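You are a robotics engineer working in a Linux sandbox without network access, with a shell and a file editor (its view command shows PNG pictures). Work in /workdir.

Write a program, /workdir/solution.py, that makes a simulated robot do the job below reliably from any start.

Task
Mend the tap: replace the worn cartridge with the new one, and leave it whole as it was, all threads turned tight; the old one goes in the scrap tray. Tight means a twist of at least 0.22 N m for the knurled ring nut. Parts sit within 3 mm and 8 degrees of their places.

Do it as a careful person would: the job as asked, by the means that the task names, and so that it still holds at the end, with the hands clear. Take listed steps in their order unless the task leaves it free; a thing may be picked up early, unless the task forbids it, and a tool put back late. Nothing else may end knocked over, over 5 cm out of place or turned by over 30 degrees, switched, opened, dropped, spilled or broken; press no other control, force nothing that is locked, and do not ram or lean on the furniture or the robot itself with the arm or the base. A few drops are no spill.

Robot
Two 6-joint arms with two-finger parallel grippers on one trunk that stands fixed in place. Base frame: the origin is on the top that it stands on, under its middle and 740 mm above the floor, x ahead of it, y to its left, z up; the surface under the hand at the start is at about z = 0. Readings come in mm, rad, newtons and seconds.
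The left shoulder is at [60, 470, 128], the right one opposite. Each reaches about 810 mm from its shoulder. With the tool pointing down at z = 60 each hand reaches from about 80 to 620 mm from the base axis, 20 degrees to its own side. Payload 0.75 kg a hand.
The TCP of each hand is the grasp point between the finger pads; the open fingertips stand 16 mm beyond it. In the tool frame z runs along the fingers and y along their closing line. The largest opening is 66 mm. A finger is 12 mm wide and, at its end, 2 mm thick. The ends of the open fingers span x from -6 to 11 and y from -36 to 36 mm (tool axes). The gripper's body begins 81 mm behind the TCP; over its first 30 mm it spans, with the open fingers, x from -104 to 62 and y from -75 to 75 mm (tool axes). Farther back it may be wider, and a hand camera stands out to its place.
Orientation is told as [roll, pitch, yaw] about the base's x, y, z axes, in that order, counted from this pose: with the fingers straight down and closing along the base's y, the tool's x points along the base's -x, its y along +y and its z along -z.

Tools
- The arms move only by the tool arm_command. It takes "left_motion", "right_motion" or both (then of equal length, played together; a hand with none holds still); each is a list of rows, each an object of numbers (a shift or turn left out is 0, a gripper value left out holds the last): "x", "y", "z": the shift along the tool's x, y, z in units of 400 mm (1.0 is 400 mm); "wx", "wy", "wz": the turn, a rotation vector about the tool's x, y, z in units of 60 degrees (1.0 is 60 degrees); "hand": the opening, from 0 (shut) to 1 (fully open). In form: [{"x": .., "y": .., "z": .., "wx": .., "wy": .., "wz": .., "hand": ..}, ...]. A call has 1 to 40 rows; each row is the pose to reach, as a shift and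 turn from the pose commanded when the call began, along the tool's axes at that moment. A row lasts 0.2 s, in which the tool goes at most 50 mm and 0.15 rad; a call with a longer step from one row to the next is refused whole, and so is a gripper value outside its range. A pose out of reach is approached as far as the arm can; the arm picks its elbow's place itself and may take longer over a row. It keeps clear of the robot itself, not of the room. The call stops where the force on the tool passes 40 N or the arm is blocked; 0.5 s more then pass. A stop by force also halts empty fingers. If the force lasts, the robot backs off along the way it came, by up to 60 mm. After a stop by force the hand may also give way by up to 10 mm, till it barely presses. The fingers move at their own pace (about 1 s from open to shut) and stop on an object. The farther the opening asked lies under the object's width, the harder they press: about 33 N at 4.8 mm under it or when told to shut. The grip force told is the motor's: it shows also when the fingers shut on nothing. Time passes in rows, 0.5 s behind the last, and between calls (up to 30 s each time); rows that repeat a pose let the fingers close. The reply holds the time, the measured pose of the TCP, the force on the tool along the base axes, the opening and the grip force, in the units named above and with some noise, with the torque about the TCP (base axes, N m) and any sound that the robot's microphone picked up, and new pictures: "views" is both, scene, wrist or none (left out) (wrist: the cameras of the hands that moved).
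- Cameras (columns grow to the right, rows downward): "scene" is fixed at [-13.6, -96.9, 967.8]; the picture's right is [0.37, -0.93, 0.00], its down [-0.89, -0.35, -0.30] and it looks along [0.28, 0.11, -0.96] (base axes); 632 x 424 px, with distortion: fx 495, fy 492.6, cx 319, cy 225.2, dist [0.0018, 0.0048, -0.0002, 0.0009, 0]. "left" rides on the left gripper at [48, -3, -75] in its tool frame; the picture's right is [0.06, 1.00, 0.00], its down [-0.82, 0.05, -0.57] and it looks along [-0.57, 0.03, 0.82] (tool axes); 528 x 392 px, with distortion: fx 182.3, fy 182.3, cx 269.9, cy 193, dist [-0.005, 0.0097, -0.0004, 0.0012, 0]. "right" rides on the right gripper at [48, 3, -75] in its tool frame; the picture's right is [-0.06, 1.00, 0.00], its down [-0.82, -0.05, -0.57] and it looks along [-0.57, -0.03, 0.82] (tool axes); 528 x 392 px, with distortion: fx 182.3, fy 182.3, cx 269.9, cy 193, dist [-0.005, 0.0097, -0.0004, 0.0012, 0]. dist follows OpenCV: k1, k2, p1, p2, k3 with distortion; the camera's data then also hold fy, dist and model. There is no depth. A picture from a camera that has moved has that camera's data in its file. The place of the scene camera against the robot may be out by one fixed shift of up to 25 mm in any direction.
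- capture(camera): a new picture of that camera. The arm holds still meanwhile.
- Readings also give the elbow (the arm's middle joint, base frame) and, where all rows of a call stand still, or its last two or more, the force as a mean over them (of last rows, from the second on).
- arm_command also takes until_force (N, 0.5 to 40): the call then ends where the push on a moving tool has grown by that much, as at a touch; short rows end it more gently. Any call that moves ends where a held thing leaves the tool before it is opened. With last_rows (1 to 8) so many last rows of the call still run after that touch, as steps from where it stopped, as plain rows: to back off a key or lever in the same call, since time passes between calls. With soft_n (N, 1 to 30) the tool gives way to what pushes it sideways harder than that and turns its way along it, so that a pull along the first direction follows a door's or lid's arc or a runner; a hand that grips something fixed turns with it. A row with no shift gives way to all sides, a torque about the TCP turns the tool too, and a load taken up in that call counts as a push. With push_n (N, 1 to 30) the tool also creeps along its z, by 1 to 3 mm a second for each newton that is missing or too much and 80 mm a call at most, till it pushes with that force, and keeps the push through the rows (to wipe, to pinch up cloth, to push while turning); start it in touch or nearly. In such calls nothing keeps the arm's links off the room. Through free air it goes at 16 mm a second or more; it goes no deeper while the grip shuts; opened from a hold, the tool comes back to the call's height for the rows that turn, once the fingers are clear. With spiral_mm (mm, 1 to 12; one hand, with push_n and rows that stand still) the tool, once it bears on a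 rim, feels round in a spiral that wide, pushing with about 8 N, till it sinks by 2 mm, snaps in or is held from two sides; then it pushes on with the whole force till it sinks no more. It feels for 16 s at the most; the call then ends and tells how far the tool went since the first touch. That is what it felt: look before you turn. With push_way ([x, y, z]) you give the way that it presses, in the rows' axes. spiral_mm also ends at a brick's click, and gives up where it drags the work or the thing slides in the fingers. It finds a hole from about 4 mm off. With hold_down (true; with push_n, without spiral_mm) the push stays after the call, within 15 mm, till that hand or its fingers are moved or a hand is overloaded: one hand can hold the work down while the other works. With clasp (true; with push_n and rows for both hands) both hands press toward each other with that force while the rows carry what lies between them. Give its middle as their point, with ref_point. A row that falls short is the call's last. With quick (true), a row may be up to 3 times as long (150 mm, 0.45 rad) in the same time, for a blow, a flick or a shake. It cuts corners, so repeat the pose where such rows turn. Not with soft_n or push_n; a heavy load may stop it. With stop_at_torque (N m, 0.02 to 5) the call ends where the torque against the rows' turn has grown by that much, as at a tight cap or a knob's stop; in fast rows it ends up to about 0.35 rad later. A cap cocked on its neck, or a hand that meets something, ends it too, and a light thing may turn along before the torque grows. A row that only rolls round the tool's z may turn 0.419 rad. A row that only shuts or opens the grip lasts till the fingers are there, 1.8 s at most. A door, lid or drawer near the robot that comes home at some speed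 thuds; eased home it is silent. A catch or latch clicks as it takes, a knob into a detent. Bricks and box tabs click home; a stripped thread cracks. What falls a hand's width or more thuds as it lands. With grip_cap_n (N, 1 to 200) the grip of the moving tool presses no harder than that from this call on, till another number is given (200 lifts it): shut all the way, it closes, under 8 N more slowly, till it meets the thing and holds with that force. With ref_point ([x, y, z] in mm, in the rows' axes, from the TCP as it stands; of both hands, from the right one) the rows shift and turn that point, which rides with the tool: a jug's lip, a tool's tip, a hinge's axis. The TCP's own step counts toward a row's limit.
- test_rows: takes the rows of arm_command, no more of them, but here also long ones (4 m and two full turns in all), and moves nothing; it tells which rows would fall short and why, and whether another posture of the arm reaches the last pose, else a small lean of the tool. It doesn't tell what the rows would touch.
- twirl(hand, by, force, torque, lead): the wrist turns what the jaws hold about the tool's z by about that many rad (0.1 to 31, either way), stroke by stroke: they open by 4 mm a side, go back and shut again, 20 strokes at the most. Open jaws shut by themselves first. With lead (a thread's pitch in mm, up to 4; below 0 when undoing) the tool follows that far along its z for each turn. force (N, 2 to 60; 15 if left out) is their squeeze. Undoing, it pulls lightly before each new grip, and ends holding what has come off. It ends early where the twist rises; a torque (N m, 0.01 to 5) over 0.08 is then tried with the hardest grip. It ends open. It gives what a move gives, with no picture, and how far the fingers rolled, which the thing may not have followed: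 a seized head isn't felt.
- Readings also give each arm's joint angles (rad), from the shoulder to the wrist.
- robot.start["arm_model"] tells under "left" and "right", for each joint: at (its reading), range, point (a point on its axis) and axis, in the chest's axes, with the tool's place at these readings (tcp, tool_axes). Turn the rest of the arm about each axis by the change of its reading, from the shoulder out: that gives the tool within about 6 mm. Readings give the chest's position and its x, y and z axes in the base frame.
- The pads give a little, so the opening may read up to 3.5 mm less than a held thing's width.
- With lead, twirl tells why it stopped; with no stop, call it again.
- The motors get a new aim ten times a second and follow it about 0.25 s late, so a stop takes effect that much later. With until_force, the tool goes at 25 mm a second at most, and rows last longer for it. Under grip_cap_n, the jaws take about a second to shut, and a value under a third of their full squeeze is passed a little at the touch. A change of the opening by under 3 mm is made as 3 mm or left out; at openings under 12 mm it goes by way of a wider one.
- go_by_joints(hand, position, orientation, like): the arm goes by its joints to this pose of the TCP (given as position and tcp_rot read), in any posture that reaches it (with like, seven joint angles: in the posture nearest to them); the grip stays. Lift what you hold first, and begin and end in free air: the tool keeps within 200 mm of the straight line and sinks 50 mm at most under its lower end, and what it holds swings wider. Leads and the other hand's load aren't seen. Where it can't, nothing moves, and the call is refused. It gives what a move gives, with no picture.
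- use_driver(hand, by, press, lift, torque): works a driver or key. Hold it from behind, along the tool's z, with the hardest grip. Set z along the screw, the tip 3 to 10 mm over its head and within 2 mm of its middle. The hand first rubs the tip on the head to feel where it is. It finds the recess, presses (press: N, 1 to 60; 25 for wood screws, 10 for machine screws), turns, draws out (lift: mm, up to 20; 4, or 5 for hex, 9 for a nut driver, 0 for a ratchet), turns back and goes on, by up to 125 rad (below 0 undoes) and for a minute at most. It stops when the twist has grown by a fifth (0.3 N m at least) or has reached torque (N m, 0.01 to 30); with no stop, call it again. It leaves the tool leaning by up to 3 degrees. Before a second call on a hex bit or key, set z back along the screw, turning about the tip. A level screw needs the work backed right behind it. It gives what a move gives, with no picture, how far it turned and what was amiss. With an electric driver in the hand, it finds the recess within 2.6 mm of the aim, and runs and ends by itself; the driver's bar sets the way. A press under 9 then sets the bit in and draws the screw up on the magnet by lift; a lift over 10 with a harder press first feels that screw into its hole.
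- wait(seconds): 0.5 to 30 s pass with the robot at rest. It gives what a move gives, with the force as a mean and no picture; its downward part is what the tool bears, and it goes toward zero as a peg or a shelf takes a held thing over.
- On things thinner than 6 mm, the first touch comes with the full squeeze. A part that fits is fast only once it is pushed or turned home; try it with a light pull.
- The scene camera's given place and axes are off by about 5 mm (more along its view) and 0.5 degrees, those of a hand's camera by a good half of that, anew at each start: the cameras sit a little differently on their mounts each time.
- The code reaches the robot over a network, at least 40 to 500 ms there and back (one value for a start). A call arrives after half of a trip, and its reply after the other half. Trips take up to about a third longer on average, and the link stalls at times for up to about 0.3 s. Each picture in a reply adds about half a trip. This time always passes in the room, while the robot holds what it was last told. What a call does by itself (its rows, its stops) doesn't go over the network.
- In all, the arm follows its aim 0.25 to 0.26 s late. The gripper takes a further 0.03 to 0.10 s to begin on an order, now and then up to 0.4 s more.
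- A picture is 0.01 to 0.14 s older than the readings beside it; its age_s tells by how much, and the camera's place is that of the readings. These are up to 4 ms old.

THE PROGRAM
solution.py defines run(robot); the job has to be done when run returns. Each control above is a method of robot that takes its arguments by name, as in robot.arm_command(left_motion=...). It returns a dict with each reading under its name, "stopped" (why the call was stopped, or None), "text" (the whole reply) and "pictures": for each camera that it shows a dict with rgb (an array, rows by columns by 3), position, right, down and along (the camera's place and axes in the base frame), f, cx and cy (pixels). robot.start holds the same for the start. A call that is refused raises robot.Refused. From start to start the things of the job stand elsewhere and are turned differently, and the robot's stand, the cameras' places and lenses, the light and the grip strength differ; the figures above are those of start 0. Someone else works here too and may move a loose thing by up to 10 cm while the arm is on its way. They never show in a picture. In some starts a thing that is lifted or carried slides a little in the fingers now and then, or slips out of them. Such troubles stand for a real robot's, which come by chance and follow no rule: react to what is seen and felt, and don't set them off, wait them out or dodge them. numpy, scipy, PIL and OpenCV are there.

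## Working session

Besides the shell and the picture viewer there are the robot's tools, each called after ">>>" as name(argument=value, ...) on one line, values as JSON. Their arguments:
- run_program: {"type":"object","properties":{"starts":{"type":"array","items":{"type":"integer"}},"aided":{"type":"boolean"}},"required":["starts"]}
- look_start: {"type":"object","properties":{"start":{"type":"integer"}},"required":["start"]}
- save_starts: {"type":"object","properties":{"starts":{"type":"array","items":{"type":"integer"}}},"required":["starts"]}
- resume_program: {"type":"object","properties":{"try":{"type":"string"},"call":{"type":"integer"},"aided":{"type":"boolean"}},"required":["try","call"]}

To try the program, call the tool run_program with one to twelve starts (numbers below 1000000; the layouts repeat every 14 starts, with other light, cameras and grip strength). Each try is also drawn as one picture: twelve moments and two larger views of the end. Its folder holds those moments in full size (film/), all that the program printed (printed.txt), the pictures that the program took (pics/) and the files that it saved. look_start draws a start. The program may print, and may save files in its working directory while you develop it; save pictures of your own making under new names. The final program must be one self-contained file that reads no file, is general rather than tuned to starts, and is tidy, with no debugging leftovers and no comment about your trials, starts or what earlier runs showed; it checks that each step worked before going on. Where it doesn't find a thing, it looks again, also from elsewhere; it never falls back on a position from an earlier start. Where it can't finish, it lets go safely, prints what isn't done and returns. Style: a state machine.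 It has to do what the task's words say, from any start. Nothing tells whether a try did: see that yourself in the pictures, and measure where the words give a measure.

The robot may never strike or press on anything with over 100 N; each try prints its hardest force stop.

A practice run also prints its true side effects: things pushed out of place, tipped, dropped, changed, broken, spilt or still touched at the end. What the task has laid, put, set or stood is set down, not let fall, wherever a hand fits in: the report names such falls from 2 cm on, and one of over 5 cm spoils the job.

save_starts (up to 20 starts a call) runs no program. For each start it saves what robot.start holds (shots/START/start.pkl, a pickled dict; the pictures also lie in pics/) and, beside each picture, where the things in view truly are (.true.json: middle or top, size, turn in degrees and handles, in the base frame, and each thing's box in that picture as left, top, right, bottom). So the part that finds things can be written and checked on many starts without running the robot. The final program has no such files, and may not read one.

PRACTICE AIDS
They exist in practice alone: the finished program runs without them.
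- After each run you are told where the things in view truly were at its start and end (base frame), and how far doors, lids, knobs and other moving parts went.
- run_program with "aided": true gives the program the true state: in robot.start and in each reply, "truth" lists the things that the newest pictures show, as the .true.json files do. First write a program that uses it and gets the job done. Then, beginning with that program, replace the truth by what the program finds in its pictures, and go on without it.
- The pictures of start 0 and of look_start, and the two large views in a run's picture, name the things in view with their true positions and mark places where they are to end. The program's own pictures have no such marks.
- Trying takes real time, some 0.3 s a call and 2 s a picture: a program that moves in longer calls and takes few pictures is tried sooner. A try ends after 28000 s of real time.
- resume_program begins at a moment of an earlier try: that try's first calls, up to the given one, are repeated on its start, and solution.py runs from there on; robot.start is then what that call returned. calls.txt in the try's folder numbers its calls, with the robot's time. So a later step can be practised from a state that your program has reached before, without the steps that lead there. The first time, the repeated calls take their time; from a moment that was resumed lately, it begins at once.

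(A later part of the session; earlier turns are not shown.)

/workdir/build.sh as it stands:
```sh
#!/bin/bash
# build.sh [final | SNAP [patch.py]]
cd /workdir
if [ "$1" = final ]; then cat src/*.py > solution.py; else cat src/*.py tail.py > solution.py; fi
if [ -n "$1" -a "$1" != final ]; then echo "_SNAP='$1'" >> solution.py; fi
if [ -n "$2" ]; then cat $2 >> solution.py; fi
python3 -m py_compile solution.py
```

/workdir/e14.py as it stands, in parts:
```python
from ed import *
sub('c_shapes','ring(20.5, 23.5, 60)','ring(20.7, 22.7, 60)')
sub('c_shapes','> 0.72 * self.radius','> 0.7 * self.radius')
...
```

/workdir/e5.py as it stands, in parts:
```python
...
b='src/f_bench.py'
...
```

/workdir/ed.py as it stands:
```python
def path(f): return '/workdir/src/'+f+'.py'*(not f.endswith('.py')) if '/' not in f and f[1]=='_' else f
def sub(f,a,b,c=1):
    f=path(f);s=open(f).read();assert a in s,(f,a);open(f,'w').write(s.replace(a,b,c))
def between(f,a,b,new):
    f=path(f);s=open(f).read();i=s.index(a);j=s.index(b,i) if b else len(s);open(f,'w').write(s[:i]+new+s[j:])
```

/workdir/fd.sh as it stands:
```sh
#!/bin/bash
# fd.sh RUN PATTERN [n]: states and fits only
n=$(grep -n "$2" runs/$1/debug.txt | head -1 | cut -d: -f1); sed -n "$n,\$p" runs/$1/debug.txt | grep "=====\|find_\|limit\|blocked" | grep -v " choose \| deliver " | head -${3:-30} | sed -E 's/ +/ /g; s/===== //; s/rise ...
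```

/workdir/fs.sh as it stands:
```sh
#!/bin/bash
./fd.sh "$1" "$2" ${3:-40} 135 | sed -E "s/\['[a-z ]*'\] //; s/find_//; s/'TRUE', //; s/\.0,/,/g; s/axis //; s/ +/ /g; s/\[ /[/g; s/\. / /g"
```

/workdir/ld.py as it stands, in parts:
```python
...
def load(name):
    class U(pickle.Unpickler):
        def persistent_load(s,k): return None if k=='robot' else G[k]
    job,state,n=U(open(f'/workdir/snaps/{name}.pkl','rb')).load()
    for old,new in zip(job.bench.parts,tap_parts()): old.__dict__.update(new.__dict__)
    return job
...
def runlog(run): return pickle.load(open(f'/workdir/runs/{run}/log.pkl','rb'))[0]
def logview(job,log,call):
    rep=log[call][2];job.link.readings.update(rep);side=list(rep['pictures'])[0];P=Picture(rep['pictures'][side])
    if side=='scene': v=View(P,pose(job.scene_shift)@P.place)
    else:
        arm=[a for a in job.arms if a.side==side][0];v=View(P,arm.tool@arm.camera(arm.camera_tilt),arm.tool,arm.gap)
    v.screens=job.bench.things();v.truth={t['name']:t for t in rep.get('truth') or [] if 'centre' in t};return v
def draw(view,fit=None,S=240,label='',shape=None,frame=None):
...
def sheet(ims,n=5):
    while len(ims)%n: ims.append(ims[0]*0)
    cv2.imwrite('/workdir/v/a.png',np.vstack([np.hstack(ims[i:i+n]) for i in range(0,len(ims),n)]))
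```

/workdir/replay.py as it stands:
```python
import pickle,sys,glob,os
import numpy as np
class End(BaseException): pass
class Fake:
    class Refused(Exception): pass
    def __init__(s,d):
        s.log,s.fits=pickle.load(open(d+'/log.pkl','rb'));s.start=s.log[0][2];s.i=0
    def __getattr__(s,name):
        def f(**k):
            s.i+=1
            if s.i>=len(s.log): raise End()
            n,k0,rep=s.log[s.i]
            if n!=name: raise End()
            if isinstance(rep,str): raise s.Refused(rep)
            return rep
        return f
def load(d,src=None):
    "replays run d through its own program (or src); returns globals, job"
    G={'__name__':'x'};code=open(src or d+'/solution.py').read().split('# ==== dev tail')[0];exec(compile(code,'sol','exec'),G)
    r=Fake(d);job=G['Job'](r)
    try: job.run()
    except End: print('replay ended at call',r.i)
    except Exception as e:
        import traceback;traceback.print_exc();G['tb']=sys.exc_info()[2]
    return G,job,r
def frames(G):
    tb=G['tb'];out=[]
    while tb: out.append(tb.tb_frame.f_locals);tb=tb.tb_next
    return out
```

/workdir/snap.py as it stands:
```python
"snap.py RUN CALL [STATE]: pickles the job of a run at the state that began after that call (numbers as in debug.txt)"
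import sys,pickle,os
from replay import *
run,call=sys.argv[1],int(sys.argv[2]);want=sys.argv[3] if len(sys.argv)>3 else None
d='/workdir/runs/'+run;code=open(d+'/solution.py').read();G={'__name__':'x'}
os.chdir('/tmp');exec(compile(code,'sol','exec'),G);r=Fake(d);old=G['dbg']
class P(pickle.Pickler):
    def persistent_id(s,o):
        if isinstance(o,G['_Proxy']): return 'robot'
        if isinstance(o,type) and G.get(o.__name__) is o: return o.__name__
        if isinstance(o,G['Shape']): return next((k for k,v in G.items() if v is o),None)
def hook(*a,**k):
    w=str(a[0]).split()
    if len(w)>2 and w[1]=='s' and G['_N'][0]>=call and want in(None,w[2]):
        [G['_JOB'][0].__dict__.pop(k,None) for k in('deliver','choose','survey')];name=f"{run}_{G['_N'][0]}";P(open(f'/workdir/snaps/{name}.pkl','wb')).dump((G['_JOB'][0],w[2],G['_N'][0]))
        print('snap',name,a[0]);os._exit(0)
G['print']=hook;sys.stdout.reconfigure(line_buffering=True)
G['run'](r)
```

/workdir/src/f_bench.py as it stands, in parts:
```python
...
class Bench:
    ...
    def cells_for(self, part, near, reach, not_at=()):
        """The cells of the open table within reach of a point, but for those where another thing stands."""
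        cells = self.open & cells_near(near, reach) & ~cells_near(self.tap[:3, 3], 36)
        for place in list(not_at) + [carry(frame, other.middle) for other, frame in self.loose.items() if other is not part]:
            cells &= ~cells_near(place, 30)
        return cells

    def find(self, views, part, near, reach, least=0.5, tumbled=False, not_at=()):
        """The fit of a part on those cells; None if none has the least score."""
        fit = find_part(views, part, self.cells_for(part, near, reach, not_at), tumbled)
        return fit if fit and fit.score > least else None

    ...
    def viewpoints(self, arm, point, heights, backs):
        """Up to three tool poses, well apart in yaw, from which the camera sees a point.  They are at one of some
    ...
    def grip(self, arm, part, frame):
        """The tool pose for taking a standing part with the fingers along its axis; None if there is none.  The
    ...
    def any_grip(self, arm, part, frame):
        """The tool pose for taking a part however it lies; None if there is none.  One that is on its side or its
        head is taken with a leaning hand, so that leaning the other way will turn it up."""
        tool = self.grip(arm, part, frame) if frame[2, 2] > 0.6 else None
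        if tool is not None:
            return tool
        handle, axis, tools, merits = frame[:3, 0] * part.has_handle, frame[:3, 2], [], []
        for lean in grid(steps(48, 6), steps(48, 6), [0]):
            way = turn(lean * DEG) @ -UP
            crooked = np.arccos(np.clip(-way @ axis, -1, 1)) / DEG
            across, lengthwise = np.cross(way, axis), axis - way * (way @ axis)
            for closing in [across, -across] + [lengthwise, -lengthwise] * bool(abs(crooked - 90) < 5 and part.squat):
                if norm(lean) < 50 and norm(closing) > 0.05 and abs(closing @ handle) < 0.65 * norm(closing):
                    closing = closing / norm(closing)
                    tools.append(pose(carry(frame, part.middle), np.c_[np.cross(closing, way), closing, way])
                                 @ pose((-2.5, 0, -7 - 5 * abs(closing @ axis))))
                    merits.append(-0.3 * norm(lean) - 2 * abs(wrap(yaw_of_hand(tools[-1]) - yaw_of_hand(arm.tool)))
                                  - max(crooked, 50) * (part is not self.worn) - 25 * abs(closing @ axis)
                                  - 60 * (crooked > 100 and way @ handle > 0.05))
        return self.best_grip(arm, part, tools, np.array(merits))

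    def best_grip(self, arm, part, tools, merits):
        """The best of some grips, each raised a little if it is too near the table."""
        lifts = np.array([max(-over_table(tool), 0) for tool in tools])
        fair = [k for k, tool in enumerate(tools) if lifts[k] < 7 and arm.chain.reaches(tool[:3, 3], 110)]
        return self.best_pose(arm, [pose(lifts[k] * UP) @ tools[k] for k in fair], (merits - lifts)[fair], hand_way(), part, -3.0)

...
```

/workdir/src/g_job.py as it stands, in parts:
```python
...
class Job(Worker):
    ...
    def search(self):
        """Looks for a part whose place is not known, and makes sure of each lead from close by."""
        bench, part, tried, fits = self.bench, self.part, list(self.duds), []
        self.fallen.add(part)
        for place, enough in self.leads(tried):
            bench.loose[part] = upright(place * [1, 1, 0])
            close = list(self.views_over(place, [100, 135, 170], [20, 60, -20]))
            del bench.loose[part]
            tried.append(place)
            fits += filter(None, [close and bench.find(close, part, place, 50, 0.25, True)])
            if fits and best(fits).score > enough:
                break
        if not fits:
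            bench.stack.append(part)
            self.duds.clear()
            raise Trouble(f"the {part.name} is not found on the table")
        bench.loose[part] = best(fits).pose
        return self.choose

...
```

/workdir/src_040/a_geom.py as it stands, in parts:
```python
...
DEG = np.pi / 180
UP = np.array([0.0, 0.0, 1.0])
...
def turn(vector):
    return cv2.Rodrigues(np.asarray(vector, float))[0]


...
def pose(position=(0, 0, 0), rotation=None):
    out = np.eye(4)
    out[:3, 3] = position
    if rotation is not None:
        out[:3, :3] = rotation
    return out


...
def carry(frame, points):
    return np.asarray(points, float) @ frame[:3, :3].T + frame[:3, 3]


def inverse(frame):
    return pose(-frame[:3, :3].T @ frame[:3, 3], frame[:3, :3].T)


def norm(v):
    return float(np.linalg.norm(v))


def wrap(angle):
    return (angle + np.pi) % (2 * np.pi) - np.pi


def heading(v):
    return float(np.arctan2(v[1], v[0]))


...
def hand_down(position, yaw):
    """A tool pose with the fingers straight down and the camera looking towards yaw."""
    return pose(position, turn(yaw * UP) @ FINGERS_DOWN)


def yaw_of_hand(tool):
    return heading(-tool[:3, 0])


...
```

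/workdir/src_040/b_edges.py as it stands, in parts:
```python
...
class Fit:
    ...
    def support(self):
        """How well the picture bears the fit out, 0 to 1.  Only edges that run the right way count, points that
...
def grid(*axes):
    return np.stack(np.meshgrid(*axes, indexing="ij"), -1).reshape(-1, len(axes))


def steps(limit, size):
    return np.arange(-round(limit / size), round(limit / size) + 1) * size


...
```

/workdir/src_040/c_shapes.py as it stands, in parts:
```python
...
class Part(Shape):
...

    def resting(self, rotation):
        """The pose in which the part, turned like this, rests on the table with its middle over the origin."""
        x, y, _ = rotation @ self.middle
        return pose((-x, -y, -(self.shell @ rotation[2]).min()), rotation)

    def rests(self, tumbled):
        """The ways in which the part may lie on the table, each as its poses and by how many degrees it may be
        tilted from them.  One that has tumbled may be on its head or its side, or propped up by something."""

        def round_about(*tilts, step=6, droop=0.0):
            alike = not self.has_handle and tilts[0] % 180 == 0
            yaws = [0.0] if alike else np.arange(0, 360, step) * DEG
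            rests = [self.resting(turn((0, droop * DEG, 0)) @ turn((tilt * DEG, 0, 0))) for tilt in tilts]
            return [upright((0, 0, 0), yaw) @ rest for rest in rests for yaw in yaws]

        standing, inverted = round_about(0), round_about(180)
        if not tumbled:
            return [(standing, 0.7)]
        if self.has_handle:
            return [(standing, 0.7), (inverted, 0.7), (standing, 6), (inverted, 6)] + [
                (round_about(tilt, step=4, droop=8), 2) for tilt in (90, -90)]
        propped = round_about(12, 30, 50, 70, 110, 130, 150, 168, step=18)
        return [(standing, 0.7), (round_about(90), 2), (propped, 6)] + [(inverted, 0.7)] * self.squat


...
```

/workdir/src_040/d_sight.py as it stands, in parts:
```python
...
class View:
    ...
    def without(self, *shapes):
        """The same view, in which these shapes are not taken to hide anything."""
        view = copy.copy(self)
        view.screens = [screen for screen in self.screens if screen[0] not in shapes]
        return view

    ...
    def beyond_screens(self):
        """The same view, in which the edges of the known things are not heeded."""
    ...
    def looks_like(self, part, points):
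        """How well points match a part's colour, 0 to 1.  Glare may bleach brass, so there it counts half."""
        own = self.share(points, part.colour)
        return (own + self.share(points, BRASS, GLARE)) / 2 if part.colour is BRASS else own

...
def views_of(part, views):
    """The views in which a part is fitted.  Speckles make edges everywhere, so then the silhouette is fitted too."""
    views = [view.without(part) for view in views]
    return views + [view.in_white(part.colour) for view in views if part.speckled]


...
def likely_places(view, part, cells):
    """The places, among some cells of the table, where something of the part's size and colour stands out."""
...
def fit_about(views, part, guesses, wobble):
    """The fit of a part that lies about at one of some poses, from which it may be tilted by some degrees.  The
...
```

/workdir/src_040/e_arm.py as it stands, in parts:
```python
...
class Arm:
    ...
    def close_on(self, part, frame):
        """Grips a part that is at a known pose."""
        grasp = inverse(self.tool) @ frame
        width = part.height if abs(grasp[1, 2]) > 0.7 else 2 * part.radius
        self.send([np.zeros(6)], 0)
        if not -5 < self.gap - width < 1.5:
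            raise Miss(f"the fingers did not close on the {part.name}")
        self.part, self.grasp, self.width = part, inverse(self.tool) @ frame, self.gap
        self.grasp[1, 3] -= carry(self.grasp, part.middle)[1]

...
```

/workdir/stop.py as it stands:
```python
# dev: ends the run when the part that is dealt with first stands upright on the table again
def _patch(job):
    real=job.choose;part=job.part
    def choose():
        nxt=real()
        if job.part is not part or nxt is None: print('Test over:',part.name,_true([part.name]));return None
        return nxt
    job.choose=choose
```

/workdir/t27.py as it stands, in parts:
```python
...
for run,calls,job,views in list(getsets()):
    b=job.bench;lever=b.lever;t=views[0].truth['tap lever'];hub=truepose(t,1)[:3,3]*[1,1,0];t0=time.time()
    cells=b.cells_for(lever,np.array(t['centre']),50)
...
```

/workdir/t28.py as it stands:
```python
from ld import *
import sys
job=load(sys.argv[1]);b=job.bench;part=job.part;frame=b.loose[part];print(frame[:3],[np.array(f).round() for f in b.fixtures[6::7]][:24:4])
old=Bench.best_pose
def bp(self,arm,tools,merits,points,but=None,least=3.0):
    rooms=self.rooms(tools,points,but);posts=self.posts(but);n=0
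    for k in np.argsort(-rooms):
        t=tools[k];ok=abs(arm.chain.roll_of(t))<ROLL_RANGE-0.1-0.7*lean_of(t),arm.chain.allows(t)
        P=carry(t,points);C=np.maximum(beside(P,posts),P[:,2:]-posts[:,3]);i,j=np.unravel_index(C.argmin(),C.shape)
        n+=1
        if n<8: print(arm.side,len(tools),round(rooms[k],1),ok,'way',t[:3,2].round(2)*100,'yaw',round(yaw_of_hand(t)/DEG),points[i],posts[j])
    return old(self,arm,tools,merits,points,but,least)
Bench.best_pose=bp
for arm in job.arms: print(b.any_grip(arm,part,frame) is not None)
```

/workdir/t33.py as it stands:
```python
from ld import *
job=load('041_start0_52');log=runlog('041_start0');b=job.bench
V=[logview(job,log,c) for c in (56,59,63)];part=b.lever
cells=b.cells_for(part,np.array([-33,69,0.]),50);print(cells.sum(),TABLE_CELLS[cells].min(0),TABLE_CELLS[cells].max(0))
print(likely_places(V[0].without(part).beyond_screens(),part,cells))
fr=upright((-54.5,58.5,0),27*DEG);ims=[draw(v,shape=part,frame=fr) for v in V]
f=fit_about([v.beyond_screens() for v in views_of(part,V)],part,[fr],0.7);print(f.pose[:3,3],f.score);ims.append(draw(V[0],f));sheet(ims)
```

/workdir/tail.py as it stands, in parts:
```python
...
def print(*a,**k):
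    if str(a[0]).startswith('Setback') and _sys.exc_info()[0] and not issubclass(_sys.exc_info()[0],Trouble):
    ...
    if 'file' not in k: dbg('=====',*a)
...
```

```bash
cd /workdir && sed -n 92,108p runs/041_start0/debug.txt | cut -c1-150; cat >> t33.py <<'E'
for vs in (V[:1],V[:2],V):
    W=[v.beyond_screens() for v in views_of(part,vs)]
    f=fit_about(W,part,[fr],0.7);g=fit_about(W,part,pose((-45,63,0))@part.rests(False)[0][0],0.7);print(len(vs),f.pose[:3,3],f.score,f.support(),g.pose[:3,3],g.score,[v.looks_like(part,carry(f.pose,part.face)) for v in W])
print(job.bench.viewpoints(job.arms[0],np.array([-33,69,0.]),[100,135,170],[20,60,-20]))
E
python3 t33.py | tail -22
```

```text
=====    105 s  search lever
53 107.6 go<travel<stand_aside<leads<search l 8 [274.6 -16.9 -67.5] -1  | [216.7 330.9 301.3] -90  F [ 2.6 -3.4  4. ] Tz 0.05 gap 66.0  
54 capture {'camera': 'scene'} scene_view<leads<search
       find_changed [array([-33.,  69.,   0.]), array([30., 96.,  0.])]
55 112.3 go<travel<views_over<search l 10 [-220.7 -187.8  210. ] -31  | [ 22.7 113.5  95.2] -60  F [0.8 6.9 0.1] Tz -0.09 gap 66.0  
56 113.1 look<look<views_over<search l 1 [0. 0. 0.] 0  | [ 22.8 113.1  95.3] -60  F [1.1 7.3 0.3] Tz -0.01 gap 66.0  
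57 117.4 go<travel<views_over<search l 18 [ 9.7 79.3 -3.5] 87  | [ 86.4 160.4  96.1] -147  F [-0.4  0.8 -2.3] Tz 0.01 gap 66.0  
58 119.1 go<travel<views_over<search l 5 [-63.1  27.9  -0.1] 16  | [ 50.6 103.2 101.6] -163  F [1.4 7.2 0. ] Tz 0.05 gap 66.0  
59 119.8 look<look<views_over<search l 1 [0. 0. 0.] 0  | [ 49.8 103.1 101.8] -163  F [ 0.5  7.6 -1.1] Tz 0.03 gap 66.0  
60 124.2 go<travel<views_over<search l 18 [ 61.1 -36.8  -2.5] -108  | [ 98.  157.2  99.5] -55  F [ 0.2  4.9 -1.7] Tz -0.01 gap 66.0  
61 128.6 go<travel<views_over<search l 18 [ -5.6 -52.7   3.3] -100  | [ 57.1 122.4  97.7] 45  F [ 0.1  6.7 -1.2] Tz -0.04 gap 66.0  
62 129.4 go<travel<views_over<search l 1 [17.3  1.   0.3] 2  | [ 44.  110.7  99. ] 43  F [ 0.1  7.5 -1.3] Tz 0.02 gap 66.0  
63 130.1 look<look<views_over<search l 1 [0. 0. 0.] 0  | [ 44.  110.4  98.8] 43  F [ 0.   7.1 -1.3] Tz 0.04 gap 66.0  
       find_part ['lever'] [13.6 80.   1.4] axis [ -0.   0. 100.] 1v yaw -171.8 share [0.34] 107 rise 0 score 0.15 ('TRUE', [-26.0, 73.0, 13.0], 0)
       find_part ['lever'] [ 8.3 95.6 14.5] axis [ 50. -86.   0.] 3v yaw -149.7 share [0.39] 69 rise 0 score 0.23 ('TRUE', [-26.0, 73.0, 13.0], 0)
64 162.3 go<travel<views_over<views_round<leads<search l 8 [ -57.1 -127.9 -119.7] 43  | [174.8  54.2 212. ] 0  F [-3.   8.9 -4.3] Tz -0.02 gap 66.0  
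65 163.1 look<look<views_over<views_round<leads<search l 1 [0. 0. 0.] 0  | [174.8  53.8 212. ] 0  F [-3.3  8.5 -3.4] Tz 0.02 gap 66.0  
484 [-60.  27.   0.] [ 15. 117.   0.]
[array([-45.,  63.,   0.]), array([ 3., 93.,  0.]), array([-24.,  75.,   0.]), array([-3., 72.,  0.])]
[-48.2  58.8  -3.5] 0.5915993417937356
1 [-47.3  59.8  -2.1] 0.6029106711823484 0.611471268947615 [-47.2  59.8  -1.8] 0.6402626011646593 [np.float64(1.0)]
2 [-47.3  59.7  -2. ] 0.5876224155937233 0.5839053792672089 [-47.6  59.6  -2.4] 0.5849400518814516 [np.float64(1.0), np.float64(1.0)]
3 [-48.2  58.8  -3.5] 0.5915993417937356 0.5743061060387148 [-47.8  59.2  -2.7] 0.6038828349203917 [np.float64(1.0), np.float64(1.0), np.float64(0.0)]
[]
```

View /workdir/v/a.png

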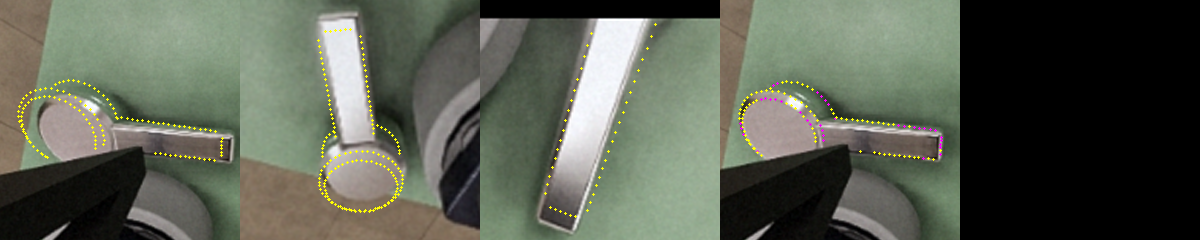

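```bash
cd /workdir && python3 - <<'E'
from ed import *
sub('g_job','[100, 135, 170], [20, 60, -20]))','[100, 135, 170], [20, 60, -20, 100]))')
sub('g_job','bench.find(close, part, place, 50, 0.25, True)','bench.find(close, part, place, 80 if part.has_handle else 50, 0.25, True)')
sub('c_shapes','''            return [(standing, 0.7), (inverted, 0.7), (standing, 6), (inverted, 6)] + [
                (round_about(tilt, step=4, droop=8), 2) for tilt in (90, -90)]
''','''            sides = [(round_about(tilt, step=4, droop=8), 2) for tilt in (90, -90)]
            propped = [(round_about(*tilts, step=8), 6) for tilts in ((0, 25, -25, 50, -50), (180, 155, -155, 130, -130))]
            return [(standing, 0.7), (inverted, 0.7)] + sides + propped
''')
E
cat > t34.py <<'E'
from ld import *
import time
job=load('041_start1_51');log=runlog('041_start1');b=job.bench
V=[logview(job,log,c) for c in (56,59,64)];part=b.lever;t=time.time()
print(V[0].truth['tap lever'])
W=[v.beyond_screens() for v in views_of(part,V)];ims=[]
places=likely_places(V[0].without(part).beyond_screens(),part,b.cells_for(part,np.array([279,-6,0.]),80));print(places)
for rests,w in part.rests(True):
    f=fit_about(W,part,pose(places[0])@rests,w);print(f.pose[:3,3],f.pose[:3,2]*100,round(f.score,2),round(time.time()-t))
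f=b.find(V,part,np.array([279,-6,0.]),80,0.1,True);print(f.pose[:3,3],f.pose[:3,2]*100,f.score)
ims=[draw(v,shape=part,frame=f.pose,S=330) for v in V];sheet(ims,3)
print([b.any_grip(a,part,f.pose) is not None for a in job.arms])
E
python3 t34.py
```

```text
{'name': 'tap lever', 'centre': [281.0, -28.0, 19.0], 'size': [105.0, 42.0, 25.0], 'yaw': -79.0, 'tilt': 122, 'foot_top_z': [-11.0, 49.0]}
[array([267.,   6.,   0.]), array([273., -15.,   0.]), array([282., -36.,   0.]), array([264.,  27.,   0.])]
[279.8  10.9   7.4] [ -0.1  -0.5 100. ] 0.27 1
[279.7   6.2  32.1] [  -0.2    1.3 -100. ] 0.28 2
[291.2  17.2  27.2] [-87.1 -49.1  -0.4] 0.17 3
[261.6   5.6  19.4] [93.5 35.4 -0.8] 0.17 5
[287.2   9.6  17.2] [-82.1 -24.   51.9] 0.39 8
[269.7   4.5  28.3] [ 81.3  23.5 -53.2] 0.46 11
[269.7   4.5  28.3] [ 81.3  23.5 -53.2] 0.4603288672671244
[False, False]
```

View /workdir/v/a.png

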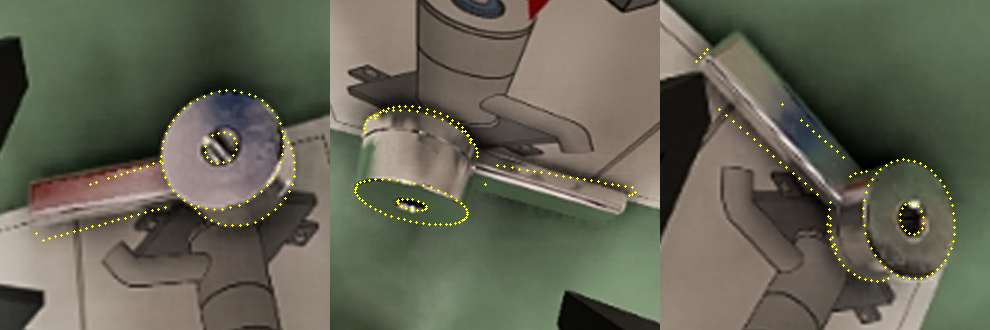

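```bash
cd /workdir && ./build.sh 041_start0_52 stop.py
```

```text
(no output)
```

>>> resume_program(try="041_start0", call=52, aided=true)

```text
start 0: the program ran to its end; ended at 173 s after 20 calls; force stops 0; side effects: none; picture: runs/042_start0/film.png
truly, at the start (base frame, mm): new cartridge middle [325.0, 1.0, 31.0], turned 120.0 degrees; chrome shroud middle [215.0, 50.0, 99.0], turned -90.0 degrees; tap lever middle [215.0, 18.0, 137.0], turned -90.0 degrees; scrap tray top [212.0, -259.0, 4.0], turned -172.0 degrees; scrap tray middle [212.0, -259.0, 15.0], turned -172.0 degrees; mixer tap leaflet middle [569.0, -110.0, 133.0], turned -110.0 degrees
truly, at the end (base frame, mm): new cartridge middle [325.0, 1.0, 31.0], turned 120.0 degrees; chrome shroud middle [215.0, 50.0, 99.0], turned -90.0 degrees; tap lever middle [-26.0, 73.0, 13.0], turned 27.0 degrees; worn cartridge middle [215.0, 50.0, 109.0], turned -90.0 degrees; scrap tray top [212.0, -259.0, 4.0], turned -172.0 degrees; scrap tray middle [212.0, -259.0, 15.0], turned -172.0 degrees
Setback: no hand can get at the lever
Setback: no hand can get at the lever
Setback: no hand can get at the lever
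Setback: no hand can get at the lever
Setback: no hand can get at the lever
Not done: these are not in their places: worn cartridge, new cartridge, ring nut, shroud, lever.
cpu 47
```

```bash
cd /workdir && ./fs.sh 042_start0 "search lever" 5 | cut -c1-150; N=$(grep -B9 -m1 "fetch lever" runs/042_start0/debug.txt | grep -E "^[0-9]" | tail -1 | cut -d' ' -f1); python3 snap.py 042_start0 $N fetch; python3 t28.py 042_start0_$N | cut -c1-150 | head -24
```

```text
105 s search lever
 changed [array([-33., 69., 0.]), array([30., 96., 0.])]
 part [-46.4 60.3 -0.8] [-0 0 100.] 3v 150 score 0.58 ([-26, 73, 13.0], 0)
125 s fetch lever
Setback: no hand can get at the lever
snap 042_start0_61    125 s  fetch lever
[[  0.9  -0.5  -0.  -46.4]
 [  0.5   0.9   0.   60.3]
 [  0.   -0.    1.   -0.8]] [array([ 688., -375.,   12.,   40.]), array([ 457., -288.,   12.,   40.]), array([ 454., -201.,   12.,   40.]), array([ 48
left 18 -19.6 (True, True) way [   0.   -0. -100.] yaw 178 [17.2 46.  -9. ] [ 0.  0. 55. 50.]
left 18 -20.4 (True, True) way [   0.   -0. -100.] yaw -2 [-29.2 -54.  -81. ] [-10.   0.  30. 900.]
left 18 -21.6 (True, True) way [   0.   -0. -100.] yaw 8 [ -9.8 -46.   -9. ] [ 0.  0. 55. 50.]
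left 18 -21.7 (True, True) way [   0.   -0. -100.] yaw -112 [-9.8 46.  -9. ] [ 0.  0. 55. 50.]
left 18 -22.7 (False, False) way [   0.   -0. -100.] yaw 68 [ 17.2 -46.   -9. ] [ 0.  0. 55. 50.]
left 18 -22.7 (True, True) way [   0.   -0. -100.] yaw -152 [17.2 46.  -9. ] [ 0.  0. 55. 50.]
left 18 -22.7 (True, True) way [   0.   -0. -100.] yaw 38 [ -9.8 -46.   -9. ] [ 0.  0. 55. 50.]
left 172 -7.5 (True, True) way [ 50. -10. -86.] yaw -11 [ -6. -36.  16.] [ 0.  0. 55. 50.]
left 172 -7.5 (True, True) way [ 50. -10. -86.] yaw 169 [11. 36. 16.] [ 0.  0. 55. 50.]
left 172 -8.8 (True, True) way [ 59. -10. -80.] yaw -9 [ -6. -36.  16.] [ 0.  0. 55. 50.]
left 172 -8.8 (True, True) way [ 59. -10. -80.] yaw 171 [11. 36. 16.] [ 0.  0. 55. 50.]
left 172 -9.6 (True, True) way [ 67. -10. -74.] yaw -8 [ -6. -36.  16.] [ 0.  0. 55. 50.]
left 172 -9.6 (True, True) way [ 67. -10. -74.] yaw 172 [11. 36. 16.] [ 0.  0. 55. 50.]
left 172 -10.1 (True, True) way [ 74.  -9. -66.] yaw -7 [ -6. -36.  16.] [ 0.  0. 55. 50.]
False
right 18 -19.6 (True, True) way [   0.   -0. -100.] yaw 178 [17.2 46.  -9. ] [ 0.  0. 55. 50.]
right 18 -20.4 (True, True) way [   0.   -0. -100.] yaw -2 [-29.2 -54.  -81. ] [-10.   0.  30. 900.]
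right 18 -21.6 (True, True) way [   0.   -0. -100.] yaw 8 [ -9.8 -46.   -9. ] [ 0.  0. 55. 50.]
right 18 -21.7 (True, True) way [   0.   -0. -100.] yaw -112 [-9.8 46.  -9. ] [ 0.  0. 55. 50.]
right 18 -22.7 (True, True) way [   0.   -0. -100.] yaw 68 [ 17.2 -46.   -9. ] [ 0.  0. 55. 50.]
right 18 -22.7 (True, True) way [   0.   -0. -100.] yaw -152 [17.2 46.  -9. ] [ 0.  0. 55. 50.]
```

```bash
cd /workdir && python3 - <<'E'
from ed import *
sub('f_bench','''        return self.best_grip(arm, part, tools, np.array(merits))
''','''        tool = self.best_grip(arm, part, tools, np.array(merits))
        if tool is None and part.has_handle:
            tools = [hand_down(carry(frame, (x, 0, 19)) + 6 * UP, heading(handle) + half) for x in (52, 70) for half in (0, np.pi)]
            tool = self.best_grip(arm, part, tools, np.zeros(len(tools)))
        return tool
''')
sub('f_bench','''        head is taken with a leaning hand, so that leaning the other way will turn it up."""''',
'''        head is taken with a leaning hand, so that leaning the other way will turn it up.  Where there is no room
        for that, the lever is taken by its handle."""''')
sub('e_arm','''        grasp = inverse(self.tool) @ frame
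        width = part.height if abs(grasp[1, 2]) > 0.7 else 2 * part.radius
''','''        width = part.width_in(inverse(self.tool) @ frame)
''')
sub('c_shapes','''    def resting(self, rotation):''','''    def width_in(self, grasp):
        """The part's width between the fingers, for its pose in the tool."""
        if self.has_handle and inverse(grasp)[0, 3] > 40:
            return float(np.abs(grasp[1, 1:3]) @ (17.5, 6.5))
        return self.height if abs(grasp[1, 2]) > 0.7 else 2 * self.radius

    def resting(self, rotation):''')
E
./build.sh 042_start0_61 stop.py
```

```text
(no output)
```

>>> resume_program(try="042_start0", call=61, aided=true)

```text
start 0: the program ran to its end; ended at 145 s after 11 calls; force stops 0; side effects: none; picture: runs/043_start0/film.png
truly, at the start (base frame, mm): new cartridge middle [325.0, 1.0, 31.0], turned 120.0 degrees; chrome shroud middle [215.0, 50.0, 99.0], turned -90.0 degrees; tap lever middle [215.0, 18.0, 137.0], turned -90.0 degrees; scrap tray top [212.0, -259.0, 4.0], turned -172.0 degrees; scrap tray middle [212.0, -259.0, 15.0], turned -172.0 degrees; mixer tap leaflet middle [569.0, -110.0, 133.0], turned -110.0 degrees
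truly, at the end (base frame, mm): new cartridge middle [325.0, 1.0, 31.0], turned 120.0 degrees; chrome shroud middle [215.0, 50.0, 99.0], turned -90.0 degrees; tap lever middle [-26.0, 73.0, 13.0], turned 27.0 degrees; worn cartridge middle [215.0, 50.0, 109.0], turned -90.0 degrees; scrap tray top [212.0, -259.0, 4.0], turned -172.0 degrees; scrap tray middle [212.0, -259.0, 15.0], turned -172.0 degrees
Setback: no hand can get at the lever
Setback: no hand can get at the lever
Setback: no hand can get at the lever
Setback: no hand can get at the lever
Setback: no hand can get at the lever
Not done: these are not in their places: worn cartridge, new cartridge, ring nut, shroud, lever.
cpu 6
```

```bash
cd /workdir && python3 t28.py 042_start0_61 | cut -c1-150 | grep -E "^left 4"; python3 - <<'E'
import cv2
a=cv2.imread('/workdir/runs/041_start0/film.png');print(a.shape)
cv2.imwrite('/workdir/v/a.png',a[600:,:])
E
```

```text
left 4 -10.0 (True, True) way [   0.    0. -100.] yaw -152 [ -54.   54. -200.] [-10.   0.  30. 900.]
left 4 -10.0 (True, True) way [   0.    0. -100.] yaw 28 [  54.  -54. -200.] [-10.   0.  30. 900.]
left 4 -14.1 (True, True) way [   0.    0. -100.] yaw -152 [-9.8 46.  -9. ] [ 0.  0. 55. 50.]
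left 4 -16.7 (True, True) way [   0.    0. -100.] yaw 28 [ 17.2 -46.   -9. ] [ 0.  0. 55. 50.]
(1000, 1280, 3)
```

View /workdir/v/a.png

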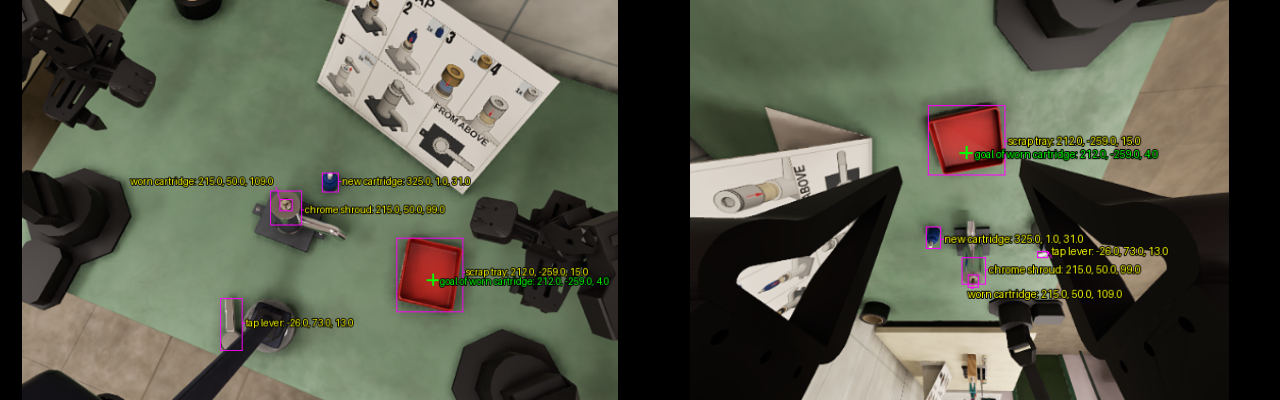

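```bash
cd /workdir && python3 - <<'E'
from ed import *
between('f_bench','    def any_grip(','    def best_grip(','''    def any_grip(self, arm, part, frame):
        """The tool pose for taking a part however it lies; None if there is none.  One that is on its side or its
        head is taken with a leaning hand, so that leaning the other way will turn it up.  Where there is no room
        for that, the lever is taken by its handle."""
        tool = self.grip(arm, part, frame) if frame[2, 2] > 0.6 else None
        if tool is not None:
            return tool
        handle, axis, tools, merits = frame[:3, 0] * part.has_handle, frame[:3, 2], [], []

        def offer(point, closing, way, merit):
            closing = closing / norm(closing)
            for side in (closing, -closing):
                depth = 7 + 5 * abs(side @ axis)
                tools.append(pose(carry(frame, point), np.c_[np.cross(side, way), side, way]) @ pose((-2.5, 0, -depth)))
                merits.append(merit - 2 * abs(wrap(yaw_of_hand(tools[-1]) - yaw_of_hand(arm.tool))))

        for lean in filter(lambda each: norm(each) < 50, grid(steps(48, 6), steps(48, 6), [0])):
            way = turn(lean * DEG) @ -UP
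            crooked = np.arccos(np.clip(-way @ axis, -1, 1)) / DEG
            merit = -0.3 * norm(lean) - max(crooked, 50) * (part is not self.worn) - 60 * (crooked > 100 and way @ handle > 0.05)
            across, lengthwise = np.cross(way, axis), axis - way * (way @ axis)
            if norm(across) > 0.05 and abs(across @ handle) < 0.65 * norm(across):
                offer(part.middle, across, way, merit)
            if abs(crooked - 90) < 5 and part.squat and abs(lengthwise @ handle) < 0.65:
                offer(part.middle, lengthwise, way, merit - 25)
            if part.has_handle and norm(lean) < 30:
                offer((66, 0, 19), np.cross(way, handle), way, -300 - norm(lean))
        return self.best_grip(arm, part, tools, np.array(merits))

''')
E
./build.sh 042_start0_61 stop.py
```

```text
(no output)
```

>>> resume_program(try="042_start0", call=61, aided=true)

```text
start 0: the program ran to its end; ended at 299 s after 67 calls; force stops 0; side effects: none; picture: runs/044_start0/film.png
truly, at the start (base frame, mm): new cartridge middle [325.0, 1.0, 31.0], turned 120.0 degrees; chrome shroud middle [215.0, 50.0, 99.0], turned -90.0 degrees; tap lever middle [215.0, 18.0, 137.0], turned -90.0 degrees; scrap tray top [212.0, -259.0, 4.0], turned -172.0 degrees; scrap tray middle [212.0, -259.0, 15.0], turned -172.0 degrees; mixer tap leaflet middle [569.0, -110.0, 133.0], turned -110.0 degrees
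truly, at the end (base frame, mm): new cartridge middle [325.0, 1.0, 31.0], turned 120.0 degrees; chrome shroud middle [215.0, 50.0, 99.0], turned -90.0 degrees; tap lever middle [41.0, 146.0, 13.0], turned -71.0 degrees; worn cartridge middle [215.0, 50.0, 109.0], turned -90.0 degrees; scrap tray top [212.0, -259.0, 4.0], turned -172.0 degrees; scrap tray middle [212.0, -259.0, 15.0], turned -172.0 degrees
Setback: the fingers did not close on the lever
Setback: the lever slipped in the fingers
Test over: lever ('TRUE', [41.0, 146.0, 13.0], 0)
Not done: these are not in their places: worn cartridge, new cartridge, ring nut, shroud, lever.
cpu 96
```

```bash
cd /workdir && grep -vE "go<travel" runs/044_start0/debug.txt | cut -c1-175 | sed -E 's/ +/ /g' | head -64
```

```text
===== 125 s fetch lever
64 134.8 look<look<fetch l 1 [0. 0. 0.] 0 | [18.8 95.3 87.1] -153 F [-0.3 6.5 -0.5] Tz -0.04 gap 66.0 
 find_again ['lever'] [-46.6 59.8 -1.7] axis [ -1. 0. 100.] 1v yaw 28.2 share [0.78] 160 rise 0 score 0.52 ('TRUE', [-26.0, 73.0, 13.0], 0)
65 137.2 go<take_hold<fetch l 4 [ 1.9 -7.4 45.7] -1 | [11.9 92.7 45.6] -152 F [ 0.8 -0.6 3.5] Tz -0.08 gap 66.0 
66 138.0 go<take_hold<fetch l 2 [ 1.2 0.5 13.8] 1 | [11.7 92.4 42.6] -152 F [0.6 0.6 2.7] Tz -0.05 gap 66.0 
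67 138.8 step<settle<take_hold<fetch l 2 [ 0.5 0.4 17.9] 0 | [11.6 92.4 42.5] -152 F [ 0.6 -0.4 3.6] Tz -0.04 gap 66.0 
68 139.5 step<settle<take_hold<fetch l 2 [ 0.9 0.5 17.8] 0 | [11.6 92.5 42.3] -152 F [ 0.2 -0.4 3. ] Tz -0.05 gap 66.0 
69 140.3 step<settle<take_hold<fetch l 2 [ 0.8 0.6 17.6] 0 | [11.6 92.5 42.2] -152 F [0.1 0.1 3.2] Tz -0.06 gap 66.0 
70 141.0 step<settle<take_hold<fetch l 2 [ 0.8 0.6 17.5] 0 | [11.6 92.6 42.1] -152 F [ 0.6 -0.5 2.9] Tz -0.05 gap 66.0 
71 141.8 step<settle<take_hold<fetch l 2 [ 0.7 0.7 17.4] 0 | [11.5 92.7 41.6] -152 F [ 0.1 -0.2 3.4] Tz -0.05 gap 66.0 
72 143.4 close_on<take_hold<fetch l 1 [0. 0. 0.] 0 | [10.8 93.1 41.3] -152 F [-0.4 -1.3 2.7] Tz -0.09 gap 0.0 
===== Setback: the fingers did not close on the lever
===== 143 s doubt lever
===== 143 s recover lever
73 144.9 open<recover l 1 [0. 0. 0.] 0 | [11.2 93.1 41.1] -152 F [0.1 3.3 1. ] Tz 0.05 gap 66.0 
74 146.3 go<recover l 4 [ -2.4 5.4 -41.7] 0 | [14.7 94.7 69.8] -152 F [ 0.6 -1. -5. ] Tz 0.05 gap 66.0 
===== 146 s choose lever
===== 146 s search lever
76 capture {'camera': 'scene'} scene_view<leads<search
 find_changed [array([-21., 78., 0.]), array([ 348., -342., 0.])]
78 155.6 look<look<views_over<search l 1 [0. 0. 0.] 0 | [ 33.3 111.8 95.2] -148 F [0.7 5.4 0.4] Tz 0.02 gap 66.0 
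81 162.9 look<look<views_over<search l 1 [0. 0. 0.] 0 | [-92.2 147.8 99.9] -44 F [ 3.3 5.1 -0.7] Tz 0.02 gap 66.0 
83 166.4 look<look<views_over<search l 1 [0. 0. 0.] 0 | [-119.5 57.6 101.1] 13 F [ 3.3 7.9 -1.5] Tz 0.0 gap 66.0 
 find_part ['lever'] [-46.6 60.2 -0.5] axis [ 0. -0. 100.] 3v yaw 26.8 share [0.73] 161 rise 0 score 0.53 ('TRUE', [-26.0, 73.0, 13.0], 0)
===== 166 s choose lever
===== 166 s fetch lever
85 200.4 look<look<fetch l 1 [0. 0. 0.] 0 | [ 14.3 110.5 87.2] 25 F [-1. -8.1 -0.8] Tz 0.03 gap 66.0 
 find_again ['lever'] [-46.7 60.7 -0.6] axis [ 2. 1. 100.] 1v yaw 25.6 share [0.72] 128 rise 0 score 0.65 ('TRUE', [-26.0, 73.0, 13.0], 0)
86 202.8 go<take_hold<fetch l 4 [-5.6 3.6 49.9] 1 | [15.3 99.4 45.4] 23 F [-0.9 -1.2 3.1] Tz 0.05 gap 66.0 
87 203.7 go<take_hold<fetch l 2 [-0.2 -2.6 11.5] 0 | [16.4 96.7 33.6] 23 F [-0.4 1.7 3.1] Tz 0.07 gap 66.0 
88 204.5 step<settle<take_hold<fetch l 1 [ 6.3 -4.3 5.2] 0 | [16.3 95.1 32.4] 23 F [0.4 2.1 2.4] Tz 0.04 gap 66.0 
89 205.3 step<settle<take_hold<fetch l 1 [ 1.3 -0.2 5.3] 0 | [16.2 95.1 30. ] 23 F [0.2 4.9 1.2] Tz 0.04 gap 66.0 
90 206.0 step<settle<take_hold<fetch l 1 [ 1.6 -0.8 3. ] 0 | [16.2 95. 30. ] 23 F [0.8 2.5 2. ] Tz 0.05 gap 66.0 
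91 206.8 step<settle<take_hold<fetch l 1 [ 1.5 -0.8 3. ] 0 | [16.2 94.9 30. ] 23 F [0.5 4.1 2.6] Tz 0.05 gap 66.0 
92 207.5 step<settle<take_hold<fetch l 1 [ 1.5 -0.7 2.9] 0 | [16.2 94.8 30. ] 23 F [0.7 3.8 2.1] Tz 0.05 gap 66.0 
93 208.9 close_on<take_hold<fetch l 1 [0. 0. 0.] 0 | [17.4 94.3 29.5] 24 F [1.6 5.2 0.1] Tz 0.06 gap 18.6 
94 210.1 go<fetch l 3 [ 1.9 -1.6 -28.3] 0 | [ 17.6 102.4 49.4] 24 F [ 0. -1.2 -6.9] Tz -0.06 gap 18.6 
95 210.8 look<look<fetch l 1 [0. 0. 0.] 0 | [ 17.5 102.3 49.6] 24 F [ 1.1 -2. -6.4] Tz -0.08 gap 18.6 
 find_held ['lever'] [70.7 2.7 49. ] axis [ 6. -28. -96.] 1v yaw 179.0 share [0.7] 86 rise 0 score 0.57 ('TRUE', [-25.0, 80.0, 33.0], 0)
===== 211 s deliver lever
===== 211 s park lever
===== Setback: the lever slipped in the fingers
===== 214 s recover lever
97 214.8 go<recover l 4 [ 3.3 -1.2 -35.6] 0 | [ 16.7 115.6 131. ] 23 F [ 0.2 -0.7 -4.8] Tz -0.01 gap 0.0 
98 217.2 open<recover l 1 [0. 0. 0.] 0 | [ 16.7 115.6 131. ] 23 F [-0.5 -3. 2. ] Tz 0.0 gap 65.7 
===== 217 s choose lever
===== 217 s search lever
101 capture {'camera': 'scene'} scene_view<leads<search
 find_changed [array([-18., 72., 0.]), array([45., 96., 0.])]
103 227.9 look<look<views_over<search l 1 [0. 0. 0.] 0 | [ 4.3 172. 99.6] -101 F [ 1.6 5.8 -0.7] Tz 0.02 gap 65.7 
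106 235.7 look<look<views_over<search l 1 [0. 0. 0.] 0 | [-114.1 47.4 101.2] 14 F [ 3.4 8.9 -0.9] Tz 0.02 gap 65.7 
 find_part ['lever'] [-22.4 69.9 -1.2] axis [ -1. 0. 100.] 2v yaw 19.9 share [0.75] 151 rise 0 score 0.59 ('TRUE', [0.0, 79.0, 13.0], 0)
===== 236 s choose lever
===== 236 s fetch lever
108 269.8 look<look<fetch l 1 [0. 0. 0.] 0 | [39.3 91.1 87. ] 19 F [ 0.1 7.7 -2.3] Tz -0.01 gap 65.7 
 find_again ['lever'] [-22.8 69.7 0.4] axis [ 2. 1. 100.] 1v yaw 20.4 share [0.83] 107 rise 0 score 0.77 ('TRUE', [0.0, 79.0, 13.0], 0)
109 272.3 go<take_hold<fetch l 4 [-6.1 6.4 38.7] -1 | [43.3 99.1 44.7] 21 F [-0.6 -7.6 -1.5] Tz 0.04 gap 65.7 
110 273.1 step<settle<take_hold<fetch l 1 [ 5.7 -3.5 2.3] 0 | [41. 97.7 45.4] 20 F [1. 6.6 0.7] Tz 0.04 gap 65.7 
111 274.0 go<take_hold<fetch l 2 [-2.3 2.2 15. ] 0 | [40.9 94.1 34.7] 20 F [-0.1 -1.2 3.8] Tz 0.04 gap 65.7 
112 274.8 step<settle<take_hold<fetch l 1 [-2.4 0.1 7.8] 0 | [40.8 93.1 26.9] 20 F [ 0. -1.2 3.5] Tz 0.04 gap 65.7 
113 275.6 step<settle<take_hold<fetch l 1 [ 0.1 -1.4 -6.9] 0 | [41.5 94. 25.2] 20 F [-1.8 -7.9 -0.9] Tz 0.05 gap 65.7 
114 276.9 close_on<take_hold<fetch l 1 [0. 0. 0.] 0 | [41.9 94.4 25.2] 20 F [-1.1 -7.1 0.7] Tz 0.05 gap 17.4 
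115 278.1 go<fetch l 3 [ 2.6 -4. -23.3] 0 | [41.9 97.2 43.7] 20 F [-0.5 -1.2 -6.5] Tz 0.04 gap 17.4 
116 278.9 look<look<fetch l 1 [0. 0. 0.] 0 | [41.9 97.2 44.2] 20 F [-0.1 -0.6 -7.5] Tz 0.02 gap 17.4 
```

```bash
cd /workdir && cp -r src src_044 && awk 'length>120{print FILENAME":"FNR": "$0}' src/*.py | sed 's/src\///'
```

```text
a_geom.py:126:     return np.exp(-((np.maximum(np.maximum(low - tones, tones - high), 0) / np.float32([0.05, 0.12, 0.2])) ** 2).sum(-1))
a_geom.py:158:         self.grain = cv2.GaussianBlur(np.dstack([(a * b).sum(-1) for a in (right, down) for b in (right, down)]), (0, 0), 1)
b_edges.py:142:             x -= spread * np.linalg.solve(slope.T * weight @ slope + np.eye(len(x)), slope.T @ (weight * miss) + x / spread)
c_shapes.py:46:         self.has_handle, self.squat, self.speckled = bool(self.solids[:, 0].any()), bool(self.height < 2 * self.radius), colour is BROWN
c_shapes.py:60:         lit = np.where(points[:, 0] > self.radius + 1, points[:, 1] * up[1] > 0, points @ along(middle) > 0.7 * self.radius)
c_shapes.py:89:             propped = [(round_about(*tilts, step=8), 6) for tilts in ((0, 25, -25, 50, -50), (180, 155, -155, 130, -130))]
d_sight.py:90:         return merits(self.picture, edges, inverse(self.place) @ np.asarray(frames), half) if len(edges) >= 8 else np.zeros(len(frames))
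d_sight.py:109:         return Fit(view.picture, lambda x: pose(np.r_[x[4 + 2 * number:6 + 2 * number] * (number > 0), 0]) @ before @ nudge(x[:6]) @ after,
d_sight.py:128:     return [weigh(views, part, fit_in(views, alone(part), start, upright(carry(start, part.middle)), spread)) for start in starts]
d_sight.py:133:     shares = [max(view.looks_like(part, carry(fit.pose, points)) for points in (part.face, part.core)) for view in views]
d_sight.py:168:     return [(float(best[cell]), upright(TABLE_CELLS[cell], yaws[scores.argmax(0)[cell]])) for cell in peaks(best, count, 15)]
d_sight.py:229:     return best(fit_about(views, part, pose(place) @ rests, wobble) for place in places for rests, wobble in part.rests(tumbled))
d_sight.py:243:         return view.tool @ pose(carry(guess, part.middle), turn((0, angle, 0))) @ pose(-carry(guess, part.middle)) @ guess
e_arm.py:75:         return self.shoulder[2] - self.hand_length + np.sqrt(np.maximum((self.span - 12) ** 2 - self.distance(points) ** 2, 0))
e_arm.py:228:             errors = np.array([norm(miss[:2]) / side, abs(miss[2]) / height, norm(miss[3:5]) / DEG / lean, abs(miss[5]) / DEG / 1.5])
f_bench.py:6:     """Points on the outside of the hand, in the tool frame: the rail, the housings across it, the wrist, the fingers."""
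f_bench.py:101:         for place in list(not_at) + [carry(frame, other.middle) for other, frame in self.loose.items() if other is not part]:
f_bench.py:172:             if any(frame[2, 3] > max(min(arm.chain.ceiling(frame[:3, 3]), 340), start[2, 3], goal[2, 3]) for frame in frames):
f_bench.py:184:         rise, fall = ([hand_down(backed(end, 90)[:3, 3], yaw_of_hand(end))] * (lean_of(end) > 15 * DEG and apart(start, goal) > 60)
f_bench.py:215:         tools = np.array([hand_down(point + up * UP, bearing + yaw) @ pose((x, 0, 0)) for up, x, yaw in zip(height, back, roll)])
f_bench.py:221:                 merits -= [60 * hidden(points, carry(inverse(frame) @ tool, arm.stated_mount[:3, 3]), shape.solids).mean() for tool in tools]
f_bench.py:224:             tool = self.best_pose(arm, tools[nearest > 0.5], (merits + 25 * nearest)[nearest > 0.5], hand_points(), least=15)
f_bench.py:274:         return self.best_grip(arm, part, [hand_on(frame, part.grip, yaw, 0 if part is self.nut else 1.5) for yaw in yaws], merits)
f_bench.py:295:             merit = -0.3 * norm(lean) - max(crooked, 50) * (part is not self.worn) - 60 * (crooked > 100 and way @ handle > 0.05)
f_bench.py:309:         return self.best_pose(arm, [pose(lifts[k] * UP) @ tools[k] for k in fair], (merits - lifts)[fair], hand_way(), part, -3.0)
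f_bench.py:316:         tilt = 0 if crooked < (55 if part is self.worn else 100) else 180 if crooked > 155 else 60 if part.has_handle else 90
f_bench.py:335:         posts, shared = self.posts(), np.max([np.linalg.norm((cells - each)[:, :2], axis=1) for each in self.shoulders], 0)
g_job.py:132:         tool = bench.any_grip(self.arm, part, fit.pose) if fit.crooked else hand_on(fit.pose, part.grip, bench.hand_yaw, 1.5)
g_job.py:175:             goal = level_with(arm.load, goal) if lean_of(inverse(tap) @ arm.load) > 0.9 * DEG else pose(goal[:3, 3], arm.load[:3, :3])
g_job.py:197:         self.bench.loose[part] = level_with(frame, upright(np.r_[frame[:2, 3], spot[2]])) if frame[2, 2] > 0.9 else frame
g_job.py:263:                 state = None if max(setbacks.values()) > 4 else self.doubt if isinstance(trouble, Miss) else self.recover
g_job.py:294:         rolls = sorted(np.clip([-1.8, 0, 1.8], *bench.stroke(arm)), key=lambda roll: -abs(wrap(bench.hand_yaw - bearing) - roll))
g_job.py:295:         self.measure(arm, [hand_on(bench.tap, 215, yaw) for yaw in (bearing + rolls[0], bearing + rolls[1], bench.hand_yaw)])
g_job.py:316:         fits = [fit for fit in (bench.find([view], bench.new, self.last_place, 400, 0.3) for view in bench.views) if fit]
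g_job.py:424:                 if tool is None or bench.grip(onward, self.part, upright(spot, heading((tool @ arm.grasp)[:3, 0]))) is None:
g_job.py:453:             frame = bench.loose[part] = level_with(fit.pose, upright(fit.pose[:3, 3])) if fit.pose[2, 2] > 0.99 else fit.pose
```

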